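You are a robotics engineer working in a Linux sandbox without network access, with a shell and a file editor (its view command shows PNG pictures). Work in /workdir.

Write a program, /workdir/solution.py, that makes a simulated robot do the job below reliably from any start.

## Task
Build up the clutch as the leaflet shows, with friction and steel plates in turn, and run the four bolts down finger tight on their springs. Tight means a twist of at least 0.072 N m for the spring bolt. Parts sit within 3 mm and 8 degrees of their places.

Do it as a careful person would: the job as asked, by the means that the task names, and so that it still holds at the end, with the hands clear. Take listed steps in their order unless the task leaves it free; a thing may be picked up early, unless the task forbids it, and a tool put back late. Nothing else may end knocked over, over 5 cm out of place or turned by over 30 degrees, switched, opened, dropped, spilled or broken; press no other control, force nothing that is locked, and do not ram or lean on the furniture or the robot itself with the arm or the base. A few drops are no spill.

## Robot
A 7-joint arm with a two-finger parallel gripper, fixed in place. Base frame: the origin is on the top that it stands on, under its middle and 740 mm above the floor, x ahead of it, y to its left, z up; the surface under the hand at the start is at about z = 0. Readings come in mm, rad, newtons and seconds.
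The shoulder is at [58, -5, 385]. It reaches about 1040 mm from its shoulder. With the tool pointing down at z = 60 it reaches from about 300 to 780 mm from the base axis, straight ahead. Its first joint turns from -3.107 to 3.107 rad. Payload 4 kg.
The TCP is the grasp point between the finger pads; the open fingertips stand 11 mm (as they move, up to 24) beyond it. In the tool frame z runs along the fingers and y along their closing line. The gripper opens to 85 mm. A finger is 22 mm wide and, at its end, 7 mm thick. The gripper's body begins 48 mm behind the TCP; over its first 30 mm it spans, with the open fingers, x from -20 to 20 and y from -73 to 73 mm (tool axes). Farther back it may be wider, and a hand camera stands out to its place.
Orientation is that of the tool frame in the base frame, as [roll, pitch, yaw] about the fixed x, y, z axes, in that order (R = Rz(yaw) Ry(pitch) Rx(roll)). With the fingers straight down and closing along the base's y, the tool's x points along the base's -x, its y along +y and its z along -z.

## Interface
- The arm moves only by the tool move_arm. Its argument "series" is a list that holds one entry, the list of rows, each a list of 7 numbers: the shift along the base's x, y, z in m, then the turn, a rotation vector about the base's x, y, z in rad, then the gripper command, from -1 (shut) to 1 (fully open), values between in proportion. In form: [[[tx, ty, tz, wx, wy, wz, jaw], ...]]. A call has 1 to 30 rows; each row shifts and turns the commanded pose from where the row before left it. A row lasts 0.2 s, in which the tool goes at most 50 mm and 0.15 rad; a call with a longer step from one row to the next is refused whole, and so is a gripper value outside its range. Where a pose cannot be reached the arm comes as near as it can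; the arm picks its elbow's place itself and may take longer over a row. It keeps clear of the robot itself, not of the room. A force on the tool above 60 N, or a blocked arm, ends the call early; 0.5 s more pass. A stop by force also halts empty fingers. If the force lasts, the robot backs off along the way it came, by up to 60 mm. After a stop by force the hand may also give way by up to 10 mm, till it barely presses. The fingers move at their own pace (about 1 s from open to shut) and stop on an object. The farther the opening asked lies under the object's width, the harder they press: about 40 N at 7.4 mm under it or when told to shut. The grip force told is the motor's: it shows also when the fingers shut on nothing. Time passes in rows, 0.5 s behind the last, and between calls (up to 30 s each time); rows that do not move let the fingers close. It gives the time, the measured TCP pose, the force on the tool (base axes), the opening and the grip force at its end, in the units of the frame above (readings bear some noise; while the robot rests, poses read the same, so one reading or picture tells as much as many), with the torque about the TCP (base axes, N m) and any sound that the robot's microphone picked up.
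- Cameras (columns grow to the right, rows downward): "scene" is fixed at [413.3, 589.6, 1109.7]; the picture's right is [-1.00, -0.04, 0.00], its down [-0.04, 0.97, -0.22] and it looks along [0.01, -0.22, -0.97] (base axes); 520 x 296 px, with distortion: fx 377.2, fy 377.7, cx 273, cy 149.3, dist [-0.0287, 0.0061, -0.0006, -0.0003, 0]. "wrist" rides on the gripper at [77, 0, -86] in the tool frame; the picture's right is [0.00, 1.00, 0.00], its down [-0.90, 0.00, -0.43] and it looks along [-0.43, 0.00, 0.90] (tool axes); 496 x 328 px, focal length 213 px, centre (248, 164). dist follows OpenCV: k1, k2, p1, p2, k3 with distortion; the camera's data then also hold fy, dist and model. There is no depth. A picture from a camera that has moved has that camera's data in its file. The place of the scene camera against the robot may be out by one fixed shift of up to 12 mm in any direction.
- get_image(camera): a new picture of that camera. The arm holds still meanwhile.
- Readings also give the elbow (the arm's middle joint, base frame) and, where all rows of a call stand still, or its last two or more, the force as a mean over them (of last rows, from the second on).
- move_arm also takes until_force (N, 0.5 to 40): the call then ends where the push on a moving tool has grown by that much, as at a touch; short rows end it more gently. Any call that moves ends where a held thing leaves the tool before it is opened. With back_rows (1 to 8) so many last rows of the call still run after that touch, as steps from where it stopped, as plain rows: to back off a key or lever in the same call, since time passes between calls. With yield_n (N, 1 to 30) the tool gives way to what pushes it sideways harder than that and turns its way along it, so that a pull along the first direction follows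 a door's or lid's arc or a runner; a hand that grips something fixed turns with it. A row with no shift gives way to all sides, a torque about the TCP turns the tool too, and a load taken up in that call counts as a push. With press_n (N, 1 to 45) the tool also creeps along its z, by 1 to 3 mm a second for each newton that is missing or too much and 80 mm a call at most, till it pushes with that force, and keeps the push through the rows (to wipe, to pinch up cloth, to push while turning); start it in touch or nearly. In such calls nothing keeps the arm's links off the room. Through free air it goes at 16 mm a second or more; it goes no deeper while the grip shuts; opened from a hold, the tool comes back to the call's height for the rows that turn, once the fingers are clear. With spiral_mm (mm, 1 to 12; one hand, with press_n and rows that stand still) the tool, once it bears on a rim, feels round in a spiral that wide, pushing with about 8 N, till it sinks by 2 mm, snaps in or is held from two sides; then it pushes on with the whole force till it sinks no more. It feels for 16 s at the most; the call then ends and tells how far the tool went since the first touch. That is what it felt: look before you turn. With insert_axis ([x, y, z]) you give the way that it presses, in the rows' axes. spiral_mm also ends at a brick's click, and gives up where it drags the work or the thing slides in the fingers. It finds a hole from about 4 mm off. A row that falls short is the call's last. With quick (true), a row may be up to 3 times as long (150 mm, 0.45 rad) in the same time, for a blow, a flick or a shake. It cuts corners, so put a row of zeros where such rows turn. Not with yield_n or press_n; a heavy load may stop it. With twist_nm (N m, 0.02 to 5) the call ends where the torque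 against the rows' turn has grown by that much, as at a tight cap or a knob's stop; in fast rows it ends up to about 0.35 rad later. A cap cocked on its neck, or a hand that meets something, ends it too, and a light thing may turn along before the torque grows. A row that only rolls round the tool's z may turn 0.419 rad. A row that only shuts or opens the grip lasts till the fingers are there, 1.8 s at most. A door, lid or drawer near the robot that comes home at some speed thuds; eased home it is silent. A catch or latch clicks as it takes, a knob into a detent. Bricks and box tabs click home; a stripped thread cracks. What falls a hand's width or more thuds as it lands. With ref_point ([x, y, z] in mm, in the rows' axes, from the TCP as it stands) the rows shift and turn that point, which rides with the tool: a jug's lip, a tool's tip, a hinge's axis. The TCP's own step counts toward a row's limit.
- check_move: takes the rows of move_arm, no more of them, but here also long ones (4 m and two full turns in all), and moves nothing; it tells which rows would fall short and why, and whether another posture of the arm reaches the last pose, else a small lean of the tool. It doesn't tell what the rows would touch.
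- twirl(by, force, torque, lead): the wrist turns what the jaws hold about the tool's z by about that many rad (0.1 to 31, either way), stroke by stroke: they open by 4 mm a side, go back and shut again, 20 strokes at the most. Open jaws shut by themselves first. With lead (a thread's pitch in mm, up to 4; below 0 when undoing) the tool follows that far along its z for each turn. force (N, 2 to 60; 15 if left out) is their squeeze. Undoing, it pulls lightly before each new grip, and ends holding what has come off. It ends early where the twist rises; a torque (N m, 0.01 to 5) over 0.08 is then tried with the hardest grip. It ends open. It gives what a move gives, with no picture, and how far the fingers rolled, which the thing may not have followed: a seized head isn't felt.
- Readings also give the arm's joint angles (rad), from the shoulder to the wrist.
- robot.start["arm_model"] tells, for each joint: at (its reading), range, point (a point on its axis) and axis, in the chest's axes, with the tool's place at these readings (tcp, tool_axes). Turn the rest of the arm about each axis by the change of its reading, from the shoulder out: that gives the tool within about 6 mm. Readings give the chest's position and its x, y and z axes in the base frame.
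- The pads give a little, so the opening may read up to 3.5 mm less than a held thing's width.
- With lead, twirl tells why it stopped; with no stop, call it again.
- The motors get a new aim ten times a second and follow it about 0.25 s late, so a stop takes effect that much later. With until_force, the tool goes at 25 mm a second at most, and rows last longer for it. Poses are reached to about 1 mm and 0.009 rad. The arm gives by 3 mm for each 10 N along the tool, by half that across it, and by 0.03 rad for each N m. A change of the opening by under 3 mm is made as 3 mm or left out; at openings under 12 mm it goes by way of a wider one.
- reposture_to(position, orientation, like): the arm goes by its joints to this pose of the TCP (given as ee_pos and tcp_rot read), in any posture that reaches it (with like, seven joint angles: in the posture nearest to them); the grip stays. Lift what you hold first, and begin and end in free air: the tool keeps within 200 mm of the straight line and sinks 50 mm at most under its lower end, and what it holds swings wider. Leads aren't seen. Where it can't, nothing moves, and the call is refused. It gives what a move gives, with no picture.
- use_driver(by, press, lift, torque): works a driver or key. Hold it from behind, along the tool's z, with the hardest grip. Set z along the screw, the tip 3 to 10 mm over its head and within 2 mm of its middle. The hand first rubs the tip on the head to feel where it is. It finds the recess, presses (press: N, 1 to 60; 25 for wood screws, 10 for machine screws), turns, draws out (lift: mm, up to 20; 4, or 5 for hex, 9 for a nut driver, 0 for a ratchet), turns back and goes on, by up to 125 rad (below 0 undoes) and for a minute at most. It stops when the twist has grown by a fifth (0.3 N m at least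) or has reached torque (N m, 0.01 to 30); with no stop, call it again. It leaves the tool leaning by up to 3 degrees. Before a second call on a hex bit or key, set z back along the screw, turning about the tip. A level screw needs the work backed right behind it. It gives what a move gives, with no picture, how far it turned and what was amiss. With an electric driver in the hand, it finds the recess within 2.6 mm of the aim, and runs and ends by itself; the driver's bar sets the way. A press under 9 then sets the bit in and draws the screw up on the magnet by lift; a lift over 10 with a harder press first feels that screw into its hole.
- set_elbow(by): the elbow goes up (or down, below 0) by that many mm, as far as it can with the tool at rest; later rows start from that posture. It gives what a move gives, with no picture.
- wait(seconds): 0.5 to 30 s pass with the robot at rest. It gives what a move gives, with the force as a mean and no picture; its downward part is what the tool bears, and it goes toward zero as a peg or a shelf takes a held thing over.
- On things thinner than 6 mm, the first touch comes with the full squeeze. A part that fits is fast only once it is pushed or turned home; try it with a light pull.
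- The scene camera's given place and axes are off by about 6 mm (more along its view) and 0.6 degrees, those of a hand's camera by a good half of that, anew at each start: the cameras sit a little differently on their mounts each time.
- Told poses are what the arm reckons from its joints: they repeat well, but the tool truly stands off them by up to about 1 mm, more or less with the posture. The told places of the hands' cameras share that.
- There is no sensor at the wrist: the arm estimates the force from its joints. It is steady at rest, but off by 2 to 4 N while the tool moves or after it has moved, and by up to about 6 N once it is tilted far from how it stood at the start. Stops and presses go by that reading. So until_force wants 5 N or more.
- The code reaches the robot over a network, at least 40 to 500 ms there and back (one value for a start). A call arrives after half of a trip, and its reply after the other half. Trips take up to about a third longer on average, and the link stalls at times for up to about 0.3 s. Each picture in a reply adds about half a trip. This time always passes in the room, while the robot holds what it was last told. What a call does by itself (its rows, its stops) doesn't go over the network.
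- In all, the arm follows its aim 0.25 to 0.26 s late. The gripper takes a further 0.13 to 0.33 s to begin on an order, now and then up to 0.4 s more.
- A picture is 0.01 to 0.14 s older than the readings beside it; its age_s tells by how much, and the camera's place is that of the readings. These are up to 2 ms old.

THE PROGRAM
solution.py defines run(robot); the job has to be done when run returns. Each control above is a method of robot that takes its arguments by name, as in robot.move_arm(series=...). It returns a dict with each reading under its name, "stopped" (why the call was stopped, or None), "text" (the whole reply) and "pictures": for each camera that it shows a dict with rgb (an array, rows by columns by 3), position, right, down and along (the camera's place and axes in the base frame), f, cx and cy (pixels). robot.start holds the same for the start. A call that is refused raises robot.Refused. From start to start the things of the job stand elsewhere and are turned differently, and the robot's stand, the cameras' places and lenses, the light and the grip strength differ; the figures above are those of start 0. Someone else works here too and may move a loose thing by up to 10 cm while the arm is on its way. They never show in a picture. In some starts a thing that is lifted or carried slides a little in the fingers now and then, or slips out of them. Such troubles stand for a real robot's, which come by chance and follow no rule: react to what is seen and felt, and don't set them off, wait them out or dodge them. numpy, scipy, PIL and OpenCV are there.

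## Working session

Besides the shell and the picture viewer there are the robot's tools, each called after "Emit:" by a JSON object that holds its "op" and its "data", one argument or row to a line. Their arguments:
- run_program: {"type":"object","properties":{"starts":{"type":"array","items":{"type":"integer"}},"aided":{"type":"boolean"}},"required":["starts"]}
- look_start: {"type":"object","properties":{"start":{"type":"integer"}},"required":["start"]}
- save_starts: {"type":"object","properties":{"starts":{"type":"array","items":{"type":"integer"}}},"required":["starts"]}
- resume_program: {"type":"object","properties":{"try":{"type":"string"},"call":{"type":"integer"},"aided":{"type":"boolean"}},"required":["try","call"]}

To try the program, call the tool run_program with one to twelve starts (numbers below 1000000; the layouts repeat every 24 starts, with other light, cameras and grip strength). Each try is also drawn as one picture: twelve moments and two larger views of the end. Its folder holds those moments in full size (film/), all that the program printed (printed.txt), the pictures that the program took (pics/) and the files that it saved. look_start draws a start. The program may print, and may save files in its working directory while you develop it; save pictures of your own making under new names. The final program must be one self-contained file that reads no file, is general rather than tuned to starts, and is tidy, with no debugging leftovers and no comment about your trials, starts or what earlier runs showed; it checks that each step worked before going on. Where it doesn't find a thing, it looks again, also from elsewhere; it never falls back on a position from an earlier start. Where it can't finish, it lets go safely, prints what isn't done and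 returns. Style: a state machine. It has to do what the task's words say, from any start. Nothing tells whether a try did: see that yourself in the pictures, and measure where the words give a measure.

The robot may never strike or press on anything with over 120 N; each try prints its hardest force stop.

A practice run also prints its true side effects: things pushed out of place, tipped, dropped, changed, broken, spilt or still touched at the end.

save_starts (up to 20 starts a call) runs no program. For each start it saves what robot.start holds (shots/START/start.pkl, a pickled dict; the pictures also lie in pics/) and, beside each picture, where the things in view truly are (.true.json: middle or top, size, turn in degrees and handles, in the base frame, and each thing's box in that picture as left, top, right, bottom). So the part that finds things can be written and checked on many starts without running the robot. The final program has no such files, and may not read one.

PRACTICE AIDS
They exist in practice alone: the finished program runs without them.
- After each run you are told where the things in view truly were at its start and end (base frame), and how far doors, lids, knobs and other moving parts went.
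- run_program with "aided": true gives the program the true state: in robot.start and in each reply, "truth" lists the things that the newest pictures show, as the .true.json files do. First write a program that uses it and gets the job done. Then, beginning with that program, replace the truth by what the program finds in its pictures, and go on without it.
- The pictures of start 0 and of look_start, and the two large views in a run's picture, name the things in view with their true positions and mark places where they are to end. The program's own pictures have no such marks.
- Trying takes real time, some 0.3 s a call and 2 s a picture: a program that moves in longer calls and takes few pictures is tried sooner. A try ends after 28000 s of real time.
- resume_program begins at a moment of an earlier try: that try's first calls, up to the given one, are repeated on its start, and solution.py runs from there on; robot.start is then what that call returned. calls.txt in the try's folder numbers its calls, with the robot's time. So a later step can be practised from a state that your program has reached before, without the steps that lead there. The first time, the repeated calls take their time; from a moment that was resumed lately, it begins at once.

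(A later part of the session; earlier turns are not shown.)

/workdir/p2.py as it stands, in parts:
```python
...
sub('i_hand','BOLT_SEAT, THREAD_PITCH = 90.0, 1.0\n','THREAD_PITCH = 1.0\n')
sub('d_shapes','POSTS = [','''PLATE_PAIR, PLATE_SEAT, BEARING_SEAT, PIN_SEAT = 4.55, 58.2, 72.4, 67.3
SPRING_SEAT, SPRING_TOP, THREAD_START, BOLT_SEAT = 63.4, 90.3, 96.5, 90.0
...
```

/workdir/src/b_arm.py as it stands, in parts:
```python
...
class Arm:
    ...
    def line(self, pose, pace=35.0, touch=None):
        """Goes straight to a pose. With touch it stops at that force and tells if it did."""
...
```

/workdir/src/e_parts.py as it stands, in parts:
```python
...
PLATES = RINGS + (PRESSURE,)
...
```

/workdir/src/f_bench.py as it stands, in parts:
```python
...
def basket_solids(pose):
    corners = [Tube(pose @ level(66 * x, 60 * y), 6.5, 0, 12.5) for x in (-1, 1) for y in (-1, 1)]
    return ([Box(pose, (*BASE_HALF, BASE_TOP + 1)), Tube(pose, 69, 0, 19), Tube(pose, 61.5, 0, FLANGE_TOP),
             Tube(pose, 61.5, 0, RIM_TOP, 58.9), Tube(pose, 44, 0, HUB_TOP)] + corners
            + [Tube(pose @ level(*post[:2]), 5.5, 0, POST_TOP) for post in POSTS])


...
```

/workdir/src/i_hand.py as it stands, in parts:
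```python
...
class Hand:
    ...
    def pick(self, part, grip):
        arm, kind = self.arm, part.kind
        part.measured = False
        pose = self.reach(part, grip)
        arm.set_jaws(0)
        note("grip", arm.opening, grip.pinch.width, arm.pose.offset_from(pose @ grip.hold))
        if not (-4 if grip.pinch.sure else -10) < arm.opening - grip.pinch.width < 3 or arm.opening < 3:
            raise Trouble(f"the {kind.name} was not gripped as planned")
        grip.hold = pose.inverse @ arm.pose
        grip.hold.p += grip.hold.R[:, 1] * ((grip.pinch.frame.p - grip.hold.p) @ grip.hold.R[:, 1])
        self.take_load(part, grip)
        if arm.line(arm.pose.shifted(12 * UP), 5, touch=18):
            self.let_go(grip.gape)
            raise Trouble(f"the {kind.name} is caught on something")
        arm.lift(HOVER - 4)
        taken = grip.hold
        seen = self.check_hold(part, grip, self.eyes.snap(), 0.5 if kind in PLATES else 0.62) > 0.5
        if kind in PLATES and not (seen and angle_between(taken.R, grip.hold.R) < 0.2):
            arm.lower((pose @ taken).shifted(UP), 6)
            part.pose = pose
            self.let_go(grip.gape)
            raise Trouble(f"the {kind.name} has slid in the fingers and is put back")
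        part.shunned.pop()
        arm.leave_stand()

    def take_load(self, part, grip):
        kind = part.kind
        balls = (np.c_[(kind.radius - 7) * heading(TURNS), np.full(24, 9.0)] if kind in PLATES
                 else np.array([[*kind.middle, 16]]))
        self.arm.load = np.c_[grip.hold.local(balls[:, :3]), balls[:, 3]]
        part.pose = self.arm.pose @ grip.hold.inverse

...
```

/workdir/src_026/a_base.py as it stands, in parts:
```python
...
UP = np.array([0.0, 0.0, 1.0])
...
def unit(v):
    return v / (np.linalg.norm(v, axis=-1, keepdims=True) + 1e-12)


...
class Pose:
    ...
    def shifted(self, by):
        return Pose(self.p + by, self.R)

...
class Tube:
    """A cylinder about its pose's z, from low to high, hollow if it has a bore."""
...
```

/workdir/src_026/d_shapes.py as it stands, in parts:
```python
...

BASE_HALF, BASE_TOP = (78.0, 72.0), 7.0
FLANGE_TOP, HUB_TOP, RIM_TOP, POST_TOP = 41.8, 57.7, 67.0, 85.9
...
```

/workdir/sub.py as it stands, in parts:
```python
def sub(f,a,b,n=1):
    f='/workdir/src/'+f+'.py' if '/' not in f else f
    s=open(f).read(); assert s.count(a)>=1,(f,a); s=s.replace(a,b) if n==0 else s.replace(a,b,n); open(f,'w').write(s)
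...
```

View /workdir/v/a.png

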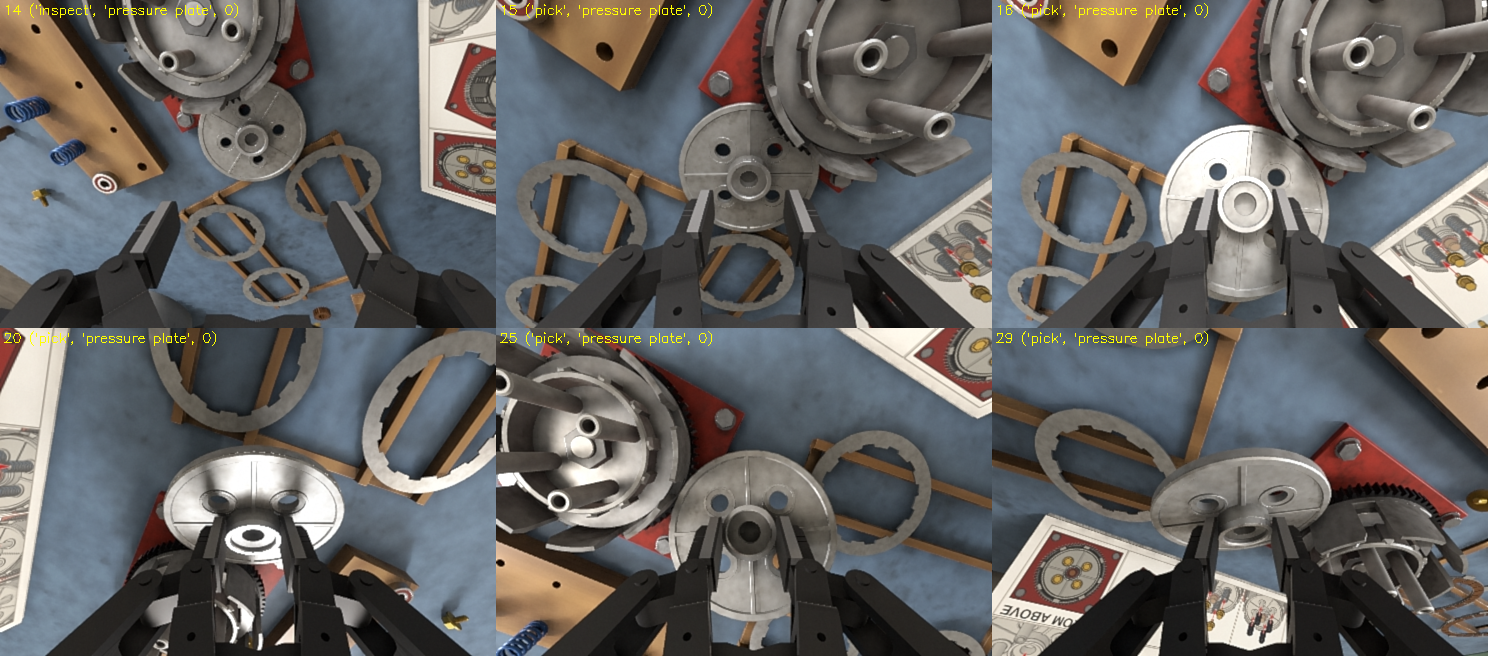

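```bash
cd /workdir && cat > p15.py <<'EOF'
from sub import *
sub('i_hand','''        self.take_load(part, grip)
        if arm.line(arm.pose.shifted(12 * UP), 5, touch=18):''','''        self.take_load(part, grip)
        if kind in PLATES:
            self.leave_gear(part, grip)
        pose = part.pose
        if arm.line(arm.pose.shifted(12 * UP), 5, touch=18):''')
sub('i_hand','''    def take_load(''','''    def leave_gear(self, plate, grip):
        """Draws a gripped plate out sideways if its edge lies under the basket's ring gear."""
        outward = (plate.pose.p - self.bench.basket.p) * [1, 1, 0]
        tucked = GEAR_RADIUS + 3 + plate.kind.radius - np.linalg.norm(outward)
        if 0 < tucked < 45 and plate.pose.p[2] < 15:
            self.arm.line(self.arm.pose.shifted(tucked * unit(outward) + 2 * UP), 5, touch=12)
            self.take_load(plate, grip)

    def take_load(''')
sub('d_shapes','BASE_HALF, BASE_TOP = (78.0, 72.0), 7.0','BASE_HALF, BASE_TOP, GEAR_RADIUS = (78.0, 72.0), 7.0, 69.0')
sub('f_bench','Tube(pose, 69, 0, 19), Tube(pose, 61.5, 0, FLANGE_TOP),\n             ','Tube(pose, GEAR_RADIUS, 0, 19),\n             Tube(pose, 61.5, 0, FLANGE_TOP), ')
EOF
python p15.py; cat src/h_plan.py; sed -n '1,/^class Patch/p' src/c_vision.py
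```

```text
# ---------------------------------------------------------------------------------------------
# Planning how a part is held and where it is let go
# ---------------------------------------------------------------------------------------------

MOST_LEAN = np.radians(51)
HOVER = 36.0                                 # the hand stops this far above a grip to look
LET_GO = 4.0                                 # the jaws open by this much to let go
ROLLS = (0.0, 0.17, 0.3)


@dataclass
class Pinch:
    """A place to hold a part: the pads close along the y of a frame given in the part's own."""
    frame: Pose
    width: float
    depth: float                             # how far the fingertips should reach past its origin
    cost: float = 0.0
    sure: bool = True                        # False if the part may turn as the jaws shut


def wall_pinch(radius, angle, z, width, cost=0.0, roll=0.0):
    """A pinch across a ring's wall. With a roll the hand leans out, which lets the arm reach farther."""
    frame = Pose(radius * heading(angle) + z * UP, rot_z(angle - PI / 2) @ rot(vec(-roll, 0, 0)))
    return Pinch(frame, width * np.cos(roll) + 2 * z * np.sin(roll), 7.5, cost + 4 * roll)


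def rough_pinches(part):
    """Pinches across a small part from any side, to lift it out of a tight place."""
    points, pinches = part.pose(part.kind.points()), []
    for yaw in TURNS[:1 if abs(part.pose.axis[2]) > 0.97 else 12]:
        across = Pose(part.middle, rot_z(yaw)).local(points)
        low, high = across.min(0), across.max(0)
        frame = Pose(part.middle, rot_z(yaw)) @ Pose((low + high) / 2)
        pinches.append(Pinch(part.pose.inverse @ frame, high[1] - low[1], 7.0, sure=False))
    return pinches


HEAD_PINCH = Pinch(level(0, 0, 5.2), 11.0, 3.2)
PINCHES = {
    FRICTION: [wall_pinch(*wall, roll) for roll in ROLLS
               for wall in ((49.7, PI / 8, 1.5, 11.7, 0.0), (52.6, 0.0, 1.5, 17.5, 0.5))],
    STEEL: [wall_pinch(48.5, PI / 12, 1.0, 14.0, 0.1)]
    + [wall_pinch(48.0, 0.0, 1.0, 14.5, 0.0, roll) for roll in ROLLS],
    PRESSURE: [Pinch(level(0, 0, 14.5), 33.2, 5.0)],
    BEARING: [Pinch(level(0, 0, 6.0), 26.0, 3.0)],
    PIN: [Pinch(level(0, 0, 18.8), 15.0, 5.0), Pinch(level(0, 0, 5.0), 8.4, 5.0, 0.5)],
    SPRING: [Pinch(level(0, 0, 19.0), 17.0, 7.0)],
    BOLT: [Pinch(level(0, 0, 0.6), 19.0, 7.0)],
}


@dataclass
class Target:
    """Where a part may be put, as poses that are all as good, and what that asks of the grip."""
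    name: str
    poses: list
    drop: float                              # how far above it the part may be let go
    top: float                               # the height of the things round it
    lean: float = MOST_LEAN
    pinches: list = None
    snug: bool = False                       # whether it may have to be felt for
    press: float = 0.0                       # how far the hand aims beyond it, to be sure of a touch
    fall: float = 0.0                        # how far the part slides on by itself


@dataclass
class Grip:
    pinch: Pinch
    hold: Pose                               # the tool in the part's frame
    start: Pose                              # the part, turned about its z to suit the hold
    gape: float                              # the opening before the jaws shut


def way_up(R):
    """The way that a tool comes down and leaves: as upright as it can be along its pads."""
    return unit(UP - R[:, 1] * R[2, 1])


def lean_of(R):
    """How far the fingers point away from straight down."""
    return np.arccos(np.clip(-R[..., 2, 2], -1, 1))


class Planner:
    """Finds the cheapest way to take a part and put it on a target."""

    def __init__(self, arm, bench, part, clutter=()):
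        self.arm, self.part = arm, part
        self.solids = bench.obstacles(part) + list(clutter)
        self.reach_costs = {}
        self.work = 0                        # tool poses that have been tried against the solids

    def reach_cost(self, tool):
        """How awkward it is for the arm to come down to a pose; infinite if it cannot."""
        key = tuple(np.round(np.r_[tool.p / 12, 40 * tool.R[:, 1:].ravel()]))
        if key not in self.reach_costs:
            cost, near = np.inf, self.arm.joints
            above = self.arm.choose(tool.shifted((HOVER + 12) * way_up(tool.R)), self.solids, near)
            if above:
                below = self.arm.choose(tool, self.solids, above[1])
                if below and np.abs(below[1] - above[1]).max() < 0.7:
                    cost = 0.4 * (above[0] + below[0])
            self.reach_costs[key] = cost
        return self.reach_costs[key]

    def gaps(self, tools, openings, rise=0.0, extra=()):
        """For each tool pose, the least gap round the fingers and that round the rest of the hand."""
        p, R = np.array([tool.p for tool in tools]) + rise * UP, np.array([tool.R for tool in tools])
        self.work += len(tools) + 4
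        tips, balls = p + 10 * R[:, :, 2], hand_balls(openings[-1])
        fingers = np.vstack([finger_points(round(opening)) for opening in openings])
        near = [solid for solid in self.solids + list(extra) if solid.distance(tips).min() < 55]
        body = clearance(self.solids, p[:, None] + np.einsum("nij,kj->nki", R, balls[:, :3]), balls[:, 3])
        return clearance(near, p[:, None] + np.einsum("nij,kj->nki", R, fingers)), body

    def cheapest(self, tools, costs):
        """The least total cost among the tool poses, with its index."""
        best = np.inf, None
        for k in np.argsort(costs):
            if costs[k] >= best[0]:
                break
            best = min(best, (costs[k] + self.reach_cost(tools[k]), k), key=lambda item: item[0])
        return best

    def best_grip(self, pinch, hold):
        """The cost and the grip that suit a hold best."""
        kind, pose = self.part.kind, self.part.pose
        turns = (np.arange(kind.repeats) * 2 * PI / kind.repeats if kind.marks is not None
                 else TURNS if abs(pose.axis[2]) > 0.97 else [0.0])
        starts = [start for start in map(pose.turned, turns)
                  if np.linalg.norm(start(hold((0, 0, -WRIST))) - SHOULDER) < UPPER_ARM + FOREARM - 7]
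        tools, best = [start @ hold for start in starts], (np.inf, None)
        for spare, penalty in ((10, 0.0), (6, 0.5), (3.5, 1.5))[:2 if pinch.sure else 3]:
            if best[0] <= penalty or not starts:
                break
            openings = (pinch.width + 2, pinch.width + spare)
            fingers, body = self.gaps(tools, openings)
            costs = np.where((fingers > 0.5) & (body > 3), penalty, np.inf)
            if np.isfinite(costs).any():
                aside, _ = self.gaps(tools, openings, 4.0)
                costs += 0.3 * np.maximum(0, 4 - aside) + 0.04 * np.maximum(0, 15 - body)
                costs += [sum(angle_between(tool.R, R) < 0.5 for R in self.part.shunned) for tool in tools]
                if kind in PLATES:
                    costs += [3 * max(0, lean_of(tool.R) - lean_of(hold.R) - 0.15) ** 2 for tool in tools]
                cost, k = self.cheapest(tools, costs)
                if cost < best[0]:
                    best = cost, Grip(pinch, hold, starts[k], pinch.width + spare)
        return best

    def rises(self, pinch, hold, goals, drop):
        """For each goal, how far above it the hand is clear enough to let go."""
        tools = [goal @ hold for goal in goals]
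        openings = (pinch.width, pinch.width + LET_GO)
        rises, open_ones = np.full(len(tools), np.inf), np.arange(len(tools))
        rise = 0.0
        while rise <= drop and len(open_ones):
            fingers, body = self.gaps([tools[k] for k in open_ones], openings, rise)
            short = np.maximum(1.0 - fingers, 5.0 - body)
            rises[open_ones[short <= 0]] = rise
            open_ones = open_ones[short > 0]
            rise += max(0.5, short[short > 0].min(initial=99))
        return rises

    def best_goal(self, pinch, hold, target):
        """The cost, and the pose on the target with the height above it, that suit a hold best."""
        goals = [goal for goal in target.poses if lean_of(goal.R @ hold.R) < target.lean + 0.02]
        if not goals:
            return np.inf, None
        rises = self.rises(pinch, hold, goals, target.drop)
        if not np.isfinite(rises).any():
            return np.inf, None
        tools = [(goal @ hold).shifted(min(rise, target.drop) * UP) for goal, rise in zip(goals, rises)]
        _, body = self.gaps(tools, (pinch.width,))
        cost, k = self.cheapest(tools, 0.06 * rises + 0.04 * np.maximum(0, 15 - body))
        return cost, None if k is None else (goals[k], rises[k])

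    def holds(self, target):
        """Pinches with tool poses in the part's frame, each with a cost, the cheapest first."""
        kind, pose, found = self.part.kind, self.part.pose, []
        goals = np.array([goal.R for goal in target.poses])
        own = kind.solids(NO_SHIFT)[:1 if kind in PLATES else 3]
        for pinch, lean, flip in itertools.product(target.pinches or PINCHES[kind],
                                                   np.radians(np.arange(-50, 51, 5)), (0, PI)):
            if not pinch.sure and round(np.degrees(lean)) % 15:
                continue
            upward = pose.R[2] @ pinch.frame.R
            slope = np.arctan2(upward[0], upward[2]) if upward[2] < 0.97 and kind not in PLATES else 0.0
            R = pinch.frame.R @ rot_y(lean + slope) @ tool_down(flip)
            last = lean_of(goals @ R).min()
            if last > target.lean + 0.01:
                continue
            depths = [*np.arange(pinch.depth, 1, -1.5)] + [pinch.frame.p[2] - 0.6] * (kind in RINGS)
            asides = (0, -4, 4, -7, 7) if abs(lean) > 0.25 and kind not in PLATES else (0,)
            asides = asides if pinch.sure else (0, -4, 4, -7, 7, -9.5, 9.5)
            for depth, aside in itertools.product(depths, asides):
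                hold = Pose(pinch.frame.p + R @ (aside, 0, depth - finger_reach(pinch.width)), R)
                if not pinch.sure or clearance(own, hold(finger_points(round(pinch.width + 6))), table=False) > 0.3:
                    cost = pinch.cost + lean ** 2 + last ** 2 + 0.3 * abs(lean) + 0.07 * abs(aside)
                    cost += 4 * (1 / depth - 1 / pinch.depth) + 0.06 * (pinch.depth - depth)
                    found.append((cost, pinch, hold))
        if found and abs(pose.axis[2]) <= 0.97 and kind not in PLATES:
            tips = pose([hold(finger_points(round(pinch.width + 3))[:42]) for _, pinch, hold in found])
            near = [solid for solid in self.solids if solid.distance(tips[:, 0]).min() < 45]
            found = list(itertools.compress(found, clearance(near, tips) > 0.3))
        return sorted(found, key=lambda item: item[0])

    def plan(self, target):
        """The best grip for putting the part on a target, or None."""
        best, self.work = (np.inf, None), 0
        for cost, pinch, hold in self.holds(target):
            if cost + 0.4 >= best[0] or self.work > (30000 if best[1] is None else 6000):
                break
            taking, grip = self.best_grip(pinch, hold)
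            if cost + taking < best[0]:
                total = cost + taking + self.best_goal(pinch, hold, target)[0]
                best = min(best, (total, grip), key=lambda item: item[0])
        return best[1]


# ---------------------------------------------------------------------------------------------
# Pictures and the fitting of outlines
# ---------------------------------------------------------------------------------------------

NO_SHIFT = Pose(np.zeros(3))
CAMERA_ON_TOOL = Pose(vec(77, 0, -86), np.array([[0, -0.902, -0.432], [1, 0, 0], [0, -0.432, 0.902]]))


def ramp(values, low, high):
    return np.clip((values - low) / (high - low), 0, 1).astype(np.float32)


def sample(image, uv):
    """Bilinear samples of an image; zero outside it."""
    flat = np.clip(uv.reshape(-1, 2), -1e4, 1e4).astype(np.float32)
    count = len(flat)
    flat = np.vstack([flat, np.zeros((512 - count % 512, 2), np.float32)]).reshape(-1, 512, 2)
    values = cv2.remap(image, flat, None, cv2.INTER_LINEAR)
    return values.reshape(-1, *image.shape[2:])[:count].reshape(uv.shape[:-1] + image.shape[2:])


def told_camera(data):
    u, _, vt = np.linalg.svd(np.stack([data["right"], data["down"], data["along"]], 1))
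    return Pose(vec(*data["position"]), u @ vt)


class Picture:
    """A picture with its camera. Those of the hand camera know the tool's pose and opening."""

    def __init__(self, data, mount=NO_SHIFT, tool=None, opening=None, mat=None):
        self.rgb = np.asarray(data["rgb"], np.float32)
        self.told = told_camera(data)
        self.camera = self.told @ mount
        self.focal = vec(data["f"], data.get("fy", data["f"]))
        self.centre = vec(data["cx"], data["cy"])
        self.dist = vec(*data["dist"]) if data.get("dist") is not None else np.zeros(5)
        self.tool, self.opening = tool, opening
        self.smooth = cv2.GaussianBlur(self.rgb, (0, 0), 0.6)
        self.free = np.ones(self.rgb.shape[:2], np.float32)
        self.free[:2], self.free[-2:], self.free[:, :2], self.free[:, -2:] = 0, 0, 0, 0
        if tool is not None:
            self.mask_hand()
        self.set_mat(vec(100, 100, 100) if mat is None else mat)

    def set_mat(self, mat):
        """Colours are judged as log ratios to the colour of the bench mat."""
        tone = np.log((self.smooth + 6) / (mat + 6)).astype(np.float32)
        self.red = tone[..., 0] - tone[..., 1]
        self.yellow = tone[..., 1] - tone[..., 2]
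        self.warm = tone[..., 0] - tone[..., 2]
        self.bright = tone[..., 1]

    def mask_hand(self):
        fingers, links = finger_points(self.opening), hand_balls(self.opening)[:-len(BODY_BALLS)]
        links = (links[:, None, :3] + 10 * np.vstack([np.eye(3), -np.eye(3)])).reshape(-1, 3)
        hand = np.zeros(self.free.shape, np.uint8)
        for points, side in itertools.product((fingers, links), (-1, 1)):
            self.fill(hand, self.tool(points[side * points[:, 1] >= 0]))
        self.fill(hand, self.tool(list(itertools.product((-20, 20), (-40, 40), (-48, -60)))))
        self.free[cv2.dilate(hand, np.ones((3, 3))) > 0] = 0

    def fill(self, mask, points, value=1):
        """Paints the convex hull of some points into a mask."""
        uv = self.project(points)
        uv = np.round(16 * uv[np.abs(uv).max(1) < 5e3]).astype(np.int32)
        if len(uv) > 2:
            cv2.fillConvexPoly(mask, cv2.convexHull(uv), value, shift=4)

    def cover(self, solids, grow=0):
        """The pixels that the solids take up."""
        mask = np.zeros(self.free.shape, np.uint8)
        for solid in solids:
            for piece in solid.pieces():
                self.fill(mask, piece)
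        return cv2.dilate(mask, np.ones((2 * grow + 1, 2 * grow + 1))) > 0

    def project(self, points):
        q = self.camera.local(points)
        xy = q[..., :2] / np.maximum(q[..., 2:], 1e-3)
        if self.dist.any():
            k1, k2, p1, p2, k3 = self.dist
            x, y = xy[..., 0], xy[..., 1]
            r2 = np.minimum(x * x + y * y, 2.5)
            gain = 1 + r2 * (k1 + r2 * (k2 + r2 * k3))
            xy = np.stack([x * gain + 2 * p1 * x * y + p2 * (r2 + 2 * x * x),
                           y * gain + p1 * (r2 + 2 * y * y) + 2 * p2 * x * y], -1)
        return self.centre + self.focal * xy

    def rays(self, uv):
        """The directions in which pixels of an undistorted picture look."""
        xy = (uv - self.centre) / self.focal
        return unit(np.concatenate([xy, np.ones_like(xy[..., :1])], -1)) @ self.camera.R.T

    def at(self, image, points):
        return sample(image, self.project(points))

    def sees(self, points, solids=()):
        """Which points are in the picture and hidden by neither the hand nor the solids."""
        points = np.asarray(points, float)
        seen = self.at(self.free, points) > 0.99
        if solids:
            steps = np.r_[1.5:30:2.0, 30:130:5.0][:, None]
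            way = points[..., None, :] + steps * unit(self.camera.p - points)[..., None, :]
            seen &= clearance(solids, way, table=False) > -0.3
        return seen

    def find_edges(self, points, tangents, reach):
        """For points of an outline: picture normals, the offsets of the nearest edges, validity."""
        uv = self.project(points)
        along = unit(self.project(points + 0.1 * tangents) - uv)
        normal = np.stack([-along[:, 1], along[:, 0]], 1)
        offsets = np.arange(-reach - 0.5, reach + 0.51, 0.25)
        profile = sample(self.smooth, uv[:, None] + offsets[:, None] * normal[:, None])
        slope = np.linalg.norm(profile[:, 4:] - profile[:, :-4], axis=-1)
        offsets = offsets[2:-2]
        best = (slope * np.exp(-0.5 * (offsets / reach) ** 2)).argmax(1)
        peak = slope[np.arange(len(best)), best]
        near = np.abs(offsets - offsets[best][:, None]) <= 1
        weight = np.maximum(slope - 0.6 * peak[:, None], 0) * near
        offset = (weight * offsets).sum(1) / (weight.sum(1) + 1e-9)
        return normal, offset, (best > 0) & (best < len(offsets) - 1) & (peak > 6)

    def edge_strength(self, points, tangents):
        """How plainly an edge runs through each point along its tangent, from 0 to 1."""
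        uv = self.project(points)
        along = 0.7 * unit(self.project(points + 0.1 * tangents) - uv)
        across = np.stack([-along[..., 1], along[..., 0]], -1)
        slopes = [np.linalg.norm(sample(self.smooth, uv + d) - sample(self.smooth, uv - d), axis=-1)
                  for d in (across, along)]
        slope = np.maximum(slopes[0] - slopes[1], 0)
        return slope / (slope + 15) * (sample(self.free, uv) > 0.99)

    def edge_planes(self):
        """For each pixel, how plain an edge is there and the normal of its plane with the camera."""
        slopes = np.stack(np.gradient(self.smooth, axis=(0, 1)), -1)
        sizes = np.linalg.norm(slopes, axis=-1)
        slope = np.take_along_axis(slopes, sizes.argmax(-1)[..., None, None], 2)[:, :, 0]
        uv = np.moveaxis(np.indices(self.free.shape)[::-1], 0, -1)
        normal = unit(np.cross(self.rays(uv), self.rays(uv + unit(slope) * [1, -1])))
        return ramp(sizes.max(-1), 2, 7) * self.free, normal.astype(np.float32)


class Grid:
    """A level square of cells onto which pictures are laid."""

    def __init__(self, centre, half, cell, height):
        self.cell = cell
        ticks = np.arange(-int(half / cell), int(half / cell) + 1) * cell
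        x, y = np.meshgrid(centre[0] + ticks, centre[1] + ticks)
        self.points = np.stack([x, y, np.full_like(x, height)], -1)

    def mosaic(self, pictures, feature):
        """A feature of the pictures on the grid, nearer cameras counting more, and where seen."""
        total, weight = 0.0, 0.0
        for picture in pictures:
            uv = picture.project(self.points)
            span = np.linalg.norm(self.points - picture.camera.p, axis=-1)
            share = (sample(picture.free, uv) > 0.99) * (300 / span) ** 10
            total, weight = total + share * sample(feature(picture), uv), weight + share
        return (total / (weight + 1e-12)).astype(np.float32), weight > 0

    def matches(self, image, template, radius, yaws, count, apart):
        """The best places of a template as (score, level pose).

        The template maps x and y to a list of (region, weight); the score is the weighted sum of
        the image's means over the regions.
        """
        ticks = np.arange(-int(radius / self.cell), int(radius / self.cell) + 1) * self.cell
        x, y = np.meshgrid(ticks, ticks)
        best, turn = np.full(image.shape, -9.0), np.zeros(image.shape)
        for yaw in yaws:
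            c, s = np.cos(yaw), np.sin(yaw)
            kernel = sum(weight * region / region.sum()
                         for region, weight in template(c * x + s * y, c * y - s * x))
            score = cv2.filter2D(image, -1, kernel.astype(np.float32),
                                 borderType=cv2.BORDER_CONSTANT)
            turn[score > best] = yaw
            best = np.maximum(best, score)
        found = []
        for _ in range(count):
            k = np.unravel_index(best.argmax(), best.shape)
            found.append((float(best[k]), level(*self.points[k], turn[k])))
            best[flat_distance(self.points, self.points[k]) < apart] = -9
        return found


@dataclass
class Outline:
    """Edge points of a shape. Where the wall under an edge faces the camera, its foot counts."""
    points: np.ndarray
    tangents: np.ndarray
    walls: np.ndarray                        # outward normals times the wall's height

    def __add__(self, other):
        return Outline(np.vstack([self.points, other.points]),
                       np.vstack([self.tangents, other.tangents]),
                       np.vstack([self.walls, other.walls]))

    def moved(self, pose):
        return Outline(pose(self.points), self.tangents @ pose.R.T, self.walls @ pose.R.T)

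    def repeated(self, count):
        copies = [self.moved(level(0, 0, 0, 2 * PI * k / count)) for k in range(count)]
        return sum(copies[1:], copies[0])

    def seen_from(self, pose, eye):
        """The points and tangents in the base frame, and how far each can be trusted."""
        sight = unit(pose.local(eye) - self.points)
        facing = (self.walls * sight).sum(1)
        points = self.points - np.outer((facing > 0) * np.linalg.norm(self.walls, axis=1), UP)
        return pose(points), self.tangents @ pose.R.T, np.where(facing > 0.3, 0.4, 1.0)


def arc(radius, z, count, start=0.0, end=2 * PI, wall=0.0, centre=(0, 0)):
    """Edge points on a circle; wall is the height under it, below zero for a bore."""
    angles = start + (end - start) * (np.arange(count) + 0.5) / count
    return Outline(radius * heading(angles) + [*centre, z], heading(angles + PI / 2),
                   wall * heading(angles))


def stroke(start, end, count, wall=0.0):
    """Edge points on a level line whose wall is on its right."""
    start, end = vec(*start), vec(*end)
    along = np.tile(unit(end - start), (count, 1))
    points = start + np.outer((np.arange(count) + 0.5) / count, end - start)
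    return Outline(points, along, wall * np.cross(along, UP))


def rectangle(half_x, half_y, z, count, wall=0.0):
    sides = (stroke((half_x, -half_y, z), (half_x, half_y, z), count, wall)
             + stroke((half_x, half_y, z), (-half_x, half_y, z), count, wall))
    return sides.repeated(2)


def scan_outline(pictures, outline, poses, hiders=lambda pose: ()):
    """How well the pictures' edges bear out an outline at each of some poses near each other."""
    scores = np.zeros(len(poses))
    for picture in pictures:
        points, tangents, trust = outline.seen_from(poses[0], picture.camera.p)
        seen = picture.sees(points, hiders(poses[0]))
        points, tangents = poses[0].local(points[seen]), tangents[seen] @ poses[0].R
        p, R = np.array([pose.p for pose in poses]), np.array([pose.R.T for pose in poses])
        scores += picture.edge_strength(points @ R + p[:, None], tangents @ R) @ trust[seen]
    return scores / (len(pictures) * len(outline.points))


def slide_outline(pictures, outline, pose, span, step, hiders=lambda pose: ()):
    """The level shift of a pose, by span at most, at which an outline fits the pictures best."""
    ticks = np.arange(-int(span / step), int(span / step) + 1) * step
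    poses = [pose] + [pose.shifted((x, y, 0)) for x in ticks for y in ticks]
    return poses[scan_outline(pictures, outline, poses, hiders).argmax()]


def freedoms(spread, axes=np.eye(3)):
    """Columns for how far a pose may be off: three shifts and three turns along some axes."""
    return linalg.block_diag(axes, axes) * spread


def fit_outline(pictures, outline, pose, free, reaches, hiders=lambda pose: (), mount=None):
    """Moves an outline onto the edges in the pictures; returns its pose and the share that fits.

    With a mount, the hand camera's error is fitted too, and returned as a third value.
    """
    share, drift = 0.0, np.zeros(6)
    if mount is not None:
        spread = vec(5, 5, 8, 0.012, 0.012, 0.012)
        free = linalg.block_diag(free, freedoms(spread))
        drift = np.r_[drift, mount.offset_from(NO_SHIFT) / spread]
    for reach in reaches:
        rows, misses, weights, looked = [], [], [], 0
        for picture in pictures:
            points, tangents, trust = outline.seen_from(pose, picture.camera.p)
            seen = picture.sees(points, hiders(pose))
            if seen.sum() < 3:
                continue
            looked += seen.sum()
            normal, offset, valid = picture.find_edges(points[seen], tangents[seen], reach)
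            points, normal = points[seen][valid], normal[valid] * picture.focal
            q = picture.camera.local(points)
            pull = np.c_[normal, -(normal * q[:, :2]).sum(1) / q[:, 2]] / q[:, 2:]
            push = pull @ picture.camera.R.T
            columns = [push, np.cross(points - pose.p, push)]
            rows.append(np.hstack(columns + ([] if mount is None else [-pull, -np.cross(q, pull)])))
            misses.append(offset[valid])
            weights.append(trust[seen][valid])
        if not looked:
            break
        rows, misses, weights = np.vstack(rows) @ free, np.concatenate(misses), np.concatenate(weights)
        step = np.zeros(len(drift))
        for scale in (0.6 * reach, 0.4 * reach, 0.25 * reach, 0.25 * reach):
            w = weights / (1 + ((misses - rows @ step) / scale) ** 2) ** 2
            step = np.linalg.solve((rows.T * w) @ rows + np.eye(len(drift)),
                                   (rows.T * w) @ misses - drift)
        pose, drift = pose.nudged(free @ step), drift + step
        share = float((np.abs(misses - rows @ step) < 0.7).sum() / looked)
        if mount is not None:
            mount = mount @ NO_SHIFT.nudged((free @ step)[6:])
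            for picture in pictures:
                picture.camera = picture.told @ mount
    return (pose, share) if mount is None else (pose, share, mount)


class Patch:
```

```bash
cd /workdir && ls && wc -l src/*.py && cat build.py && grep -n "note(" src/*.py
```

```text
build.py
cks.py
dev1.py
dev2.py
dev3.py
devbase.py
e1.py
e2.py
e3.py
e4.py
exp.py
g1.pkl
g2.pkl
geo.py
hold.pkl
known.py
lg.py
lib.py
mock.py
o0.txt
o1.txt
p1.py
p10.py
p11.py
p12.py
p13.py
p14.py
p15.py
p2.py
p3.py
p4.py
p5.py
p6.py
p7.py
p8.py
p9.py
pics
rp.pkl
runs
shots
solution.py
src
src_015
src_016
src_023
src_024
src_025
src_026
start0
sub.py
summ.py
t1.py
t10.py
t11.py
t12.py
t13.py
t14.py
t15.py
t16.py
t17.py
t18.py
t19.py
t2.py
t20.py
t21.py
t22.py
t23.py
t24.py
t25.py
t26.py
t27.py
t28.py
t29.py
t3.py
t30.py
t31.py
t32.py
t33.py
t34.py
t35.py
t36.py
t37.py
t38.py
t39.py
t4.py
t40.py
t41.py
t42.py
t43.py
t44.py
t45.py
t46.py
t5.py
t6.py
t7.py
t8.py
t9.py
util.py
v
x1.py
x2.py
x3.py
x4.py
x5.py
x6.py
x7.py
   217 src/a_base.py
   345 src/b_arm.py
   366 src/c_vision.py
   167 src/d_shapes.py
   320 src/e_parts.py
   244 src/f_bench.py
   203 src/g_eyes.py
   219 src/h_plan.py
   213 src/i_hand.py
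   315 src/j_job.py
  2609 total
import sys,glob
src=''.join(open(f).read() for f in sorted(glob.glob('/workdir/src/*.py')))
for extra in sys.argv[1:]: src+='\n'+open(extra).read()
open('/workdir/solution.py','w').write(src.rstrip()+'\n'); compile(src,'s','exec')
src/f_bench.py:178:        note("measure", kind.name, len(pictures), quality, self.basket.local(pose(kind.middle)), np.degrees(pose.tilt))
src/f_bench.py:190:        note("aslant", share, colour, self.basket.local(pose.p), np.degrees(pose.tilt), self.has_room(pose))
src/f_bench.py:211:        note("seat", kind.name, quality, face_colour(kind, pictures, pose, hiders) if kind in PLATES else 0, pose.offset_from(part.pose))
src/g_eyes.py:140:        note("block", share, pose.offset_from(bench.block))
src/g_eyes.py:144:            note("block anew", pose and pose.offset_from(bench.block))
src/g_eyes.py:196:            note("drift", share, found.offset_from(pose))
src/i_hand.py:26:        note("hover", kind.name, quality, pose.offset_from(grip.start))
src/i_hand.py:45:        note("grip", arm.opening, grip.pinch.width, arm.pose.offset_from(pose @ grip.hold))
src/i_hand.py:102:        note("hold", kind.name, len(fits), fits[0][1], quality, found.offset_from(pose).reshape(2, 3) @ tool.R, self.arm.opening)
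src/i_hand.py:140:        note("down", bool(arm.stopped), arm.pose.offset_from(tool), arm.force)
src/i_hand.py:143:            note("spiral", arm.pose.offset_from(tool), arm.force, arm.stopped[:150])
src/i_hand.py:156:        note("pull", arm.pose.offset_from(start), arm.force, arm.stopped[:60])
src/i_hand.py:185:            note("ease", np.degrees(turn), arm.pose.offset_from(tools[best]), arm.force, arm.stopped[:100])
src/i_hand.py:202:            note("twirl", reading["fingers rolled"], arm.pose((0, 0, 20)) - bolt.pose.p, np.degrees(lean_of(arm.pose.R)), arm.opening, arm.stopped[:100])
```

```bash
cd /workdir && cat src/i_hand.py
```

```text
# ---------------------------------------------------------------------------------------------
# Taking parts, putting them down and turning the bolts
# ---------------------------------------------------------------------------------------------

THREAD_PITCH = 1.0
TWIST = 0.18                                 # N m: finger tight, with a margin over the 0.072 asked for


class Hand:
    """Carries out planned grips, trimming each by a picture taken just before it."""

    def __init__(self, arm, eyes, bench):
        self.arm, self.eyes, self.bench = arm, eyes, bench

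    def reach(self, part, grip):
        """Brings the open fingers round a part; returns the part's pose."""
        arm, bench, kind = self.arm, self.bench, part.kind
        part.shunned.append(grip.start.R @ grip.hold.R)
        arm.set_jaws(grip.gape)
        back = way_up(grip.start.R @ grip.hold.R)
        arm.travel((grip.start @ grip.hold).shifted(HOVER * back))
        lying = 0.3 < grip.start.tilt < 2.8
        free = freedoms((4, 4, 2, 0.02, 0.02, 0.04) if kind in PLATES else (4, 4, 0, 0, 0, 0.15 * lying))
        pose, quality = refit(kind, [self.eyes.snap()], grip.start, free, bench.hiders(part.middle, part),
                              bench.alike(part), kind is BOLT and grip.start.tilt < 0.1)
        note("hover", kind.name, quality, pose.offset_from(grip.start))
        if quality < 0.45 or flat_distance(pose.p, grip.start.p) > 7:
            raise Trouble(f"the {kind.name} is not seen where it was")
        tool = pose @ grip.hold
        arm.settle(tool.shifted(24 * back))
        on_floor = kind in RINGS and grip.hold(finger_points(20))[:, 2].min() > 0
        beyond = 4 * on_floor
        short = arm.lower(tool.shifted(-beyond * UP), 7) - beyond
        if short > 2.5:
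            raise Trouble(f"the fingers met something beside the {kind.name}")
        if arm.stopped and not on_floor:
            arm.lift(1)
        return pose

    def pick(self, part, grip):
        arm, kind = self.arm, part.kind
        part.measured = False
        pose = self.reach(part, grip)
        arm.set_jaws(0)
        note("grip", arm.opening, grip.pinch.width, arm.pose.offset_from(pose @ grip.hold))
        if not (-4 if grip.pinch.sure else -10) < arm.opening - grip.pinch.width < 3 or arm.opening < 3:
            raise Trouble(f"the {kind.name} was not gripped as planned")
        grip.hold = pose.inverse @ arm.pose
        grip.hold.p += grip.hold.R[:, 1] * ((grip.pinch.frame.p - grip.hold.p) @ grip.hold.R[:, 1])
        self.take_load(part, grip)
        if kind in PLATES:
            self.leave_gear(part, grip)
        pose = part.pose
        if arm.line(arm.pose.shifted(12 * UP), 5, touch=18):
            self.let_go(grip.gape)
            raise Trouble(f"the {kind.name} is caught on something")
        arm.lift(HOVER - 4)
        taken = grip.hold
        seen = self.check_hold(part, grip, self.eyes.snap(), 0.5 if kind in PLATES else 0.62) > 0.5
        if kind in PLATES and not (seen and angle_between(taken.R, grip.hold.R) < 0.2):
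            arm.lower((pose @ taken).shifted(UP), 6)
            part.pose = pose
            self.let_go(grip.gape)
            raise Trouble(f"the {kind.name} has slid in the fingers and is put back")
        part.shunned.pop()
        arm.leave_stand()

    def leave_gear(self, plate, grip):
        """Draws a gripped plate out sideways if its edge lies under the basket's ring gear."""
        outward = (plate.pose.p - self.bench.basket.p) * [1, 1, 0]
        tucked = GEAR_RADIUS + 3 + plate.kind.radius - np.linalg.norm(outward)
        if 0 < tucked < 45 and plate.pose.p[2] < 15:
            self.arm.line(self.arm.pose.shifted(tucked * unit(outward) + 2 * UP), 5, touch=12)
            self.take_load(plate, grip)

    def take_load(self, part, grip):
        kind = part.kind
        balls = (np.c_[(kind.radius - 7) * heading(TURNS), np.full(24, 9.0)] if kind in PLATES
                 else np.array([[*kind.middle, 16]]))
        self.arm.load = np.c_[grip.hold.local(balls[:, :3]), balls[:, 3]]
        part.pose = self.arm.pose @ grip.hold.inverse

    def check_hold(self, part, grip, picture, least):
        """Finds how the part sits in the fingers; returns how well it is seen there."""
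        tool, kind = picture.tool, part.kind
        pose = tool @ grip.hold.inverse

        def fit(spread, handicap):
            found, quality = refit(kind, [picture], pose, freedoms(spread, tool.R), [], self.bench.alike(part))
            return found, quality - handicap

        if kind in PLATES:
            fits, pivot = [fit((4, 2, 4, 0.06, 0.1, 0.06), 0)], tool @ level(0, 0, 18)
            for pitch, x, z, roll in itertools.product((0, -0.25, 0.25, -0.5, 0.5), (0, -6, 6), (0, 5), (0, -0.12, 0.12)):
                if max(quality for _, quality in fits) < 0.62:
                    slid = pivot @ Pose(vec(x, 0, z), rot(vec(roll, pitch, 0))) @ pivot.inverse @ pose
                    found, quality = trim_flat(kind, [picture], slid, [])
                    fits.append((found, quality - 0.04 - (abs(tool.local(found.p)[1] - tool.local(pose.p)[1]) > 8)))
        else:
            fits = [fit((3, 0.5, 0.3, 0, 0, 0), 0), fit((3, 0.5, 2, 0, 0.15, 0), 0.05)]
        found, quality = max(fits, key=lambda item: item[1])
        note("hold", kind.name, len(fits), fits[0][1], quality, found.offset_from(pose).reshape(2, 3) @ tool.R, self.arm.opening)
        if grip.pinch.sure and quality > least:
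            grip.hold = found.inverse @ tool
        self.take_load(part, grip)
        return quality

    def put(self, part, grip, target):
        """Carries the held part to a target, lowers it there and lets it go."""
        arm, kind = self.arm, part.kind
        target = replace(target, drop=target.drop + 2.5, lean=target.lean + 0.2)
        planner = Planner(arm, self.bench, part)
        _, choice = planner.best_goal(grip.pinch, grip.hold, target)
        if choice is None:
            raise NoWay(f"the {kind.name} cannot be put on the {target.name} as it is held")
        goal, rise = choice
        lowest = min(goal(kind.points())[:, 2].min(), (goal @ grip.hold)(finger_points(20))[:, 2].min())
        clear = max(target.top - lowest, rise)
        arm.travel((goal @ grip.hold).shifted((clear + 16) * UP))
        if target.name != "bench":
            picture = self.eyes.snap()
            quality = self.check_hold(part, grip, picture, 0.43)
            if quality <= 0.43 and (kind in PLATES or quality > 0.1):       # under that, glare has hidden it
                raise Trouble(f"the {kind.name} is not seen in the fingers")
            rise = planner.rises(grip.pinch, grip.hold, [goal], target.drop)[0]
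            if rise > target.drop:
                raise Trouble(f"the {kind.name} has slid in the fingers")
            goal = self.eyes.drift(picture, target.name, part) @ goal
        tool = (goal @ grip.hold).shifted(rise * UP)
        arm.settle(tool.shifted((clear - rise + 4) * UP))
        part.pose = goal.shifted(-target.fall * UP)
        self.insert(part, grip, tool, target)
        self.let_go(grip.pinch.width + LET_GO)
        self.rise_over(target.top)

    def insert(self, part, grip, tool, target):
        """Lowers the hand to a pose, feeling for the way in if the part meets a rim."""
        arm = self.arm
        short = arm.lower(tool.shifted(-target.press * UP), 6)
        note("down", bool(arm.stopped), arm.pose.offset_from(tool), arm.force)
        if target.snug and short > 1.5:
            arm.call("move_arm", series=[arm.still(2)], press_n=9, spiral_mm=4, insert_axis=[0, 0, -1])
            note("spiral", arm.pose.offset_from(tool), arm.force, arm.stopped[:150])
        if target.name != "bench" and (arm.pose.p[2] > tool.p[2] + 4 or flat_distance(arm.pose.p, tool.p) > 5.5):
            raise Trouble(f"the {part.kind.name} did not go in")
        if part.kind is BOLT and target.name == "basket" and not self.thread_holds(grip):
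            raise Trouble("the bolt's thread has not caught")

    def thread_holds(self, grip):
        """Gives the held bolt a first turn and tries it with a light pull."""
        arm = self.arm
        start = arm.pose
        axis = Pose(start(grip.hold.inverse.p))
        arm.line(axis.turned(-0.6) @ axis.inverse @ start, touch=15)
        arm.line(arm.pose.shifted(9 * UP), 3, touch=14)
        note("pull", arm.pose.offset_from(start), arm.force, arm.stopped[:60])
        return arm.pose.p[2] < start.p[2] + 3

    def let_go(self, opening):
        self.arm.load = None
        self.arm.set_jaws(opening)

    def rise_over(self, top):
        """Lifts the hand straight up till the fingertips are well over a height."""
        arm = self.arm
        arm.lift(max(top + 20 - arm.pose(finger_points(round(arm.opening)))[:, 2].min(), 20))

    def ease(self, ring, seat):
        """Presses lightly on a ring that has stuck above its seat, and works it into line."""
        arm = self.arm
        tools = [Pose(ring.middle + finger_reach(85) * UP, tool_down(yaw)) for yaw in TURNS]
        _, best = Planner(arm, self.bench, ring).cheapest(tools, np.zeros(len(tools)))
        if best is None:
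            raise NoWay(f"the {ring.kind.name} is out of reach")
        arm.open_wide()
        arm.travel(tools[best].shifted((POST_TOP + 10 - ring.middle[2]) * UP))
        arm.settle(tools[best].shifted(12 * UP))
        arm.lower(tools[best].shifted(-4 * UP), 6)
        sunk, period = min(arm.pose.p[2], tools[best].p[2]) - 2.5, 2 * PI / ring.kind.repeats
        turn = wrap(seat.yaw - ring.pose.yaw, period)
        strokes = [arm.rows_to(arm.pose.nudged(np.r_[(seat.p - ring.pose.p)[:2], 0, 0, 0, turn]), 1)]
        strokes += [[[0, 0, 0, 0, 0, side * 3 * STEP_RAD, 1.0]] * 4 for side in [1] + [-1] * int(period / 0.1 + 1)]
        for rows in strokes:
            arm.call("move_arm", series=[rows + arm.still(1)], press_n=5)
            note("ease", np.degrees(turn), arm.pose.offset_from(tools[best]), arm.force, arm.stopped[:100])
            if arm.pose.p[2] < sunk or arm.stopped:
                break
        self.rise_over(POST_TOP)

    def run_down(self, bolt):
        """Turns a bolt down by its head; tells whether the twist has risen to tight."""
        arm = self.arm
        hold = Pose((3.5 + finger_reach(HEAD_PINCH.width)) * UP, tool_down(0))
        _, grip = Planner(arm, self.bench, bolt).best_grip(HEAD_PINCH, hold)
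        if grip is None:
            raise NoWay("no way to turn a bolt")
        height, stops = self.reach(bolt, grip).p[2], 0
        bolt.shunned.pop()
        for _ in range(10):
            reading = arm.call("twirl", by=8, force=15, torque=TWIST, lead=THREAD_PITCH)
            arm.jaw = arm.opening / 42.5 - 1
            note("twirl", reading["fingers rolled"], arm.pose((0, 0, 20)) - bolt.pose.p, np.degrees(lean_of(arm.pose.R)), arm.opening, arm.stopped[:100])
            height = max(height - THREAD_PITCH * abs(reading["fingers rolled"]) / (2 * PI), BOLT_SEAT)
            stops = stops + 1 if "torque asked" in arm.stopped else 0
            head = arm.pose((0, 0, hold.p[2] - 6))
            arm.line(Pose(vec(*head[:2], height + hold.p[2]), swing(arm.pose.axis, -UP) @ arm.pose.R), 4, touch=12)
            if stops == 2:
                break
        self.rise_over(bolt.pose.p[2] + 10)
        bolt.pose = level(*bolt.pose.p[:2], height)
        return stops == 2
```

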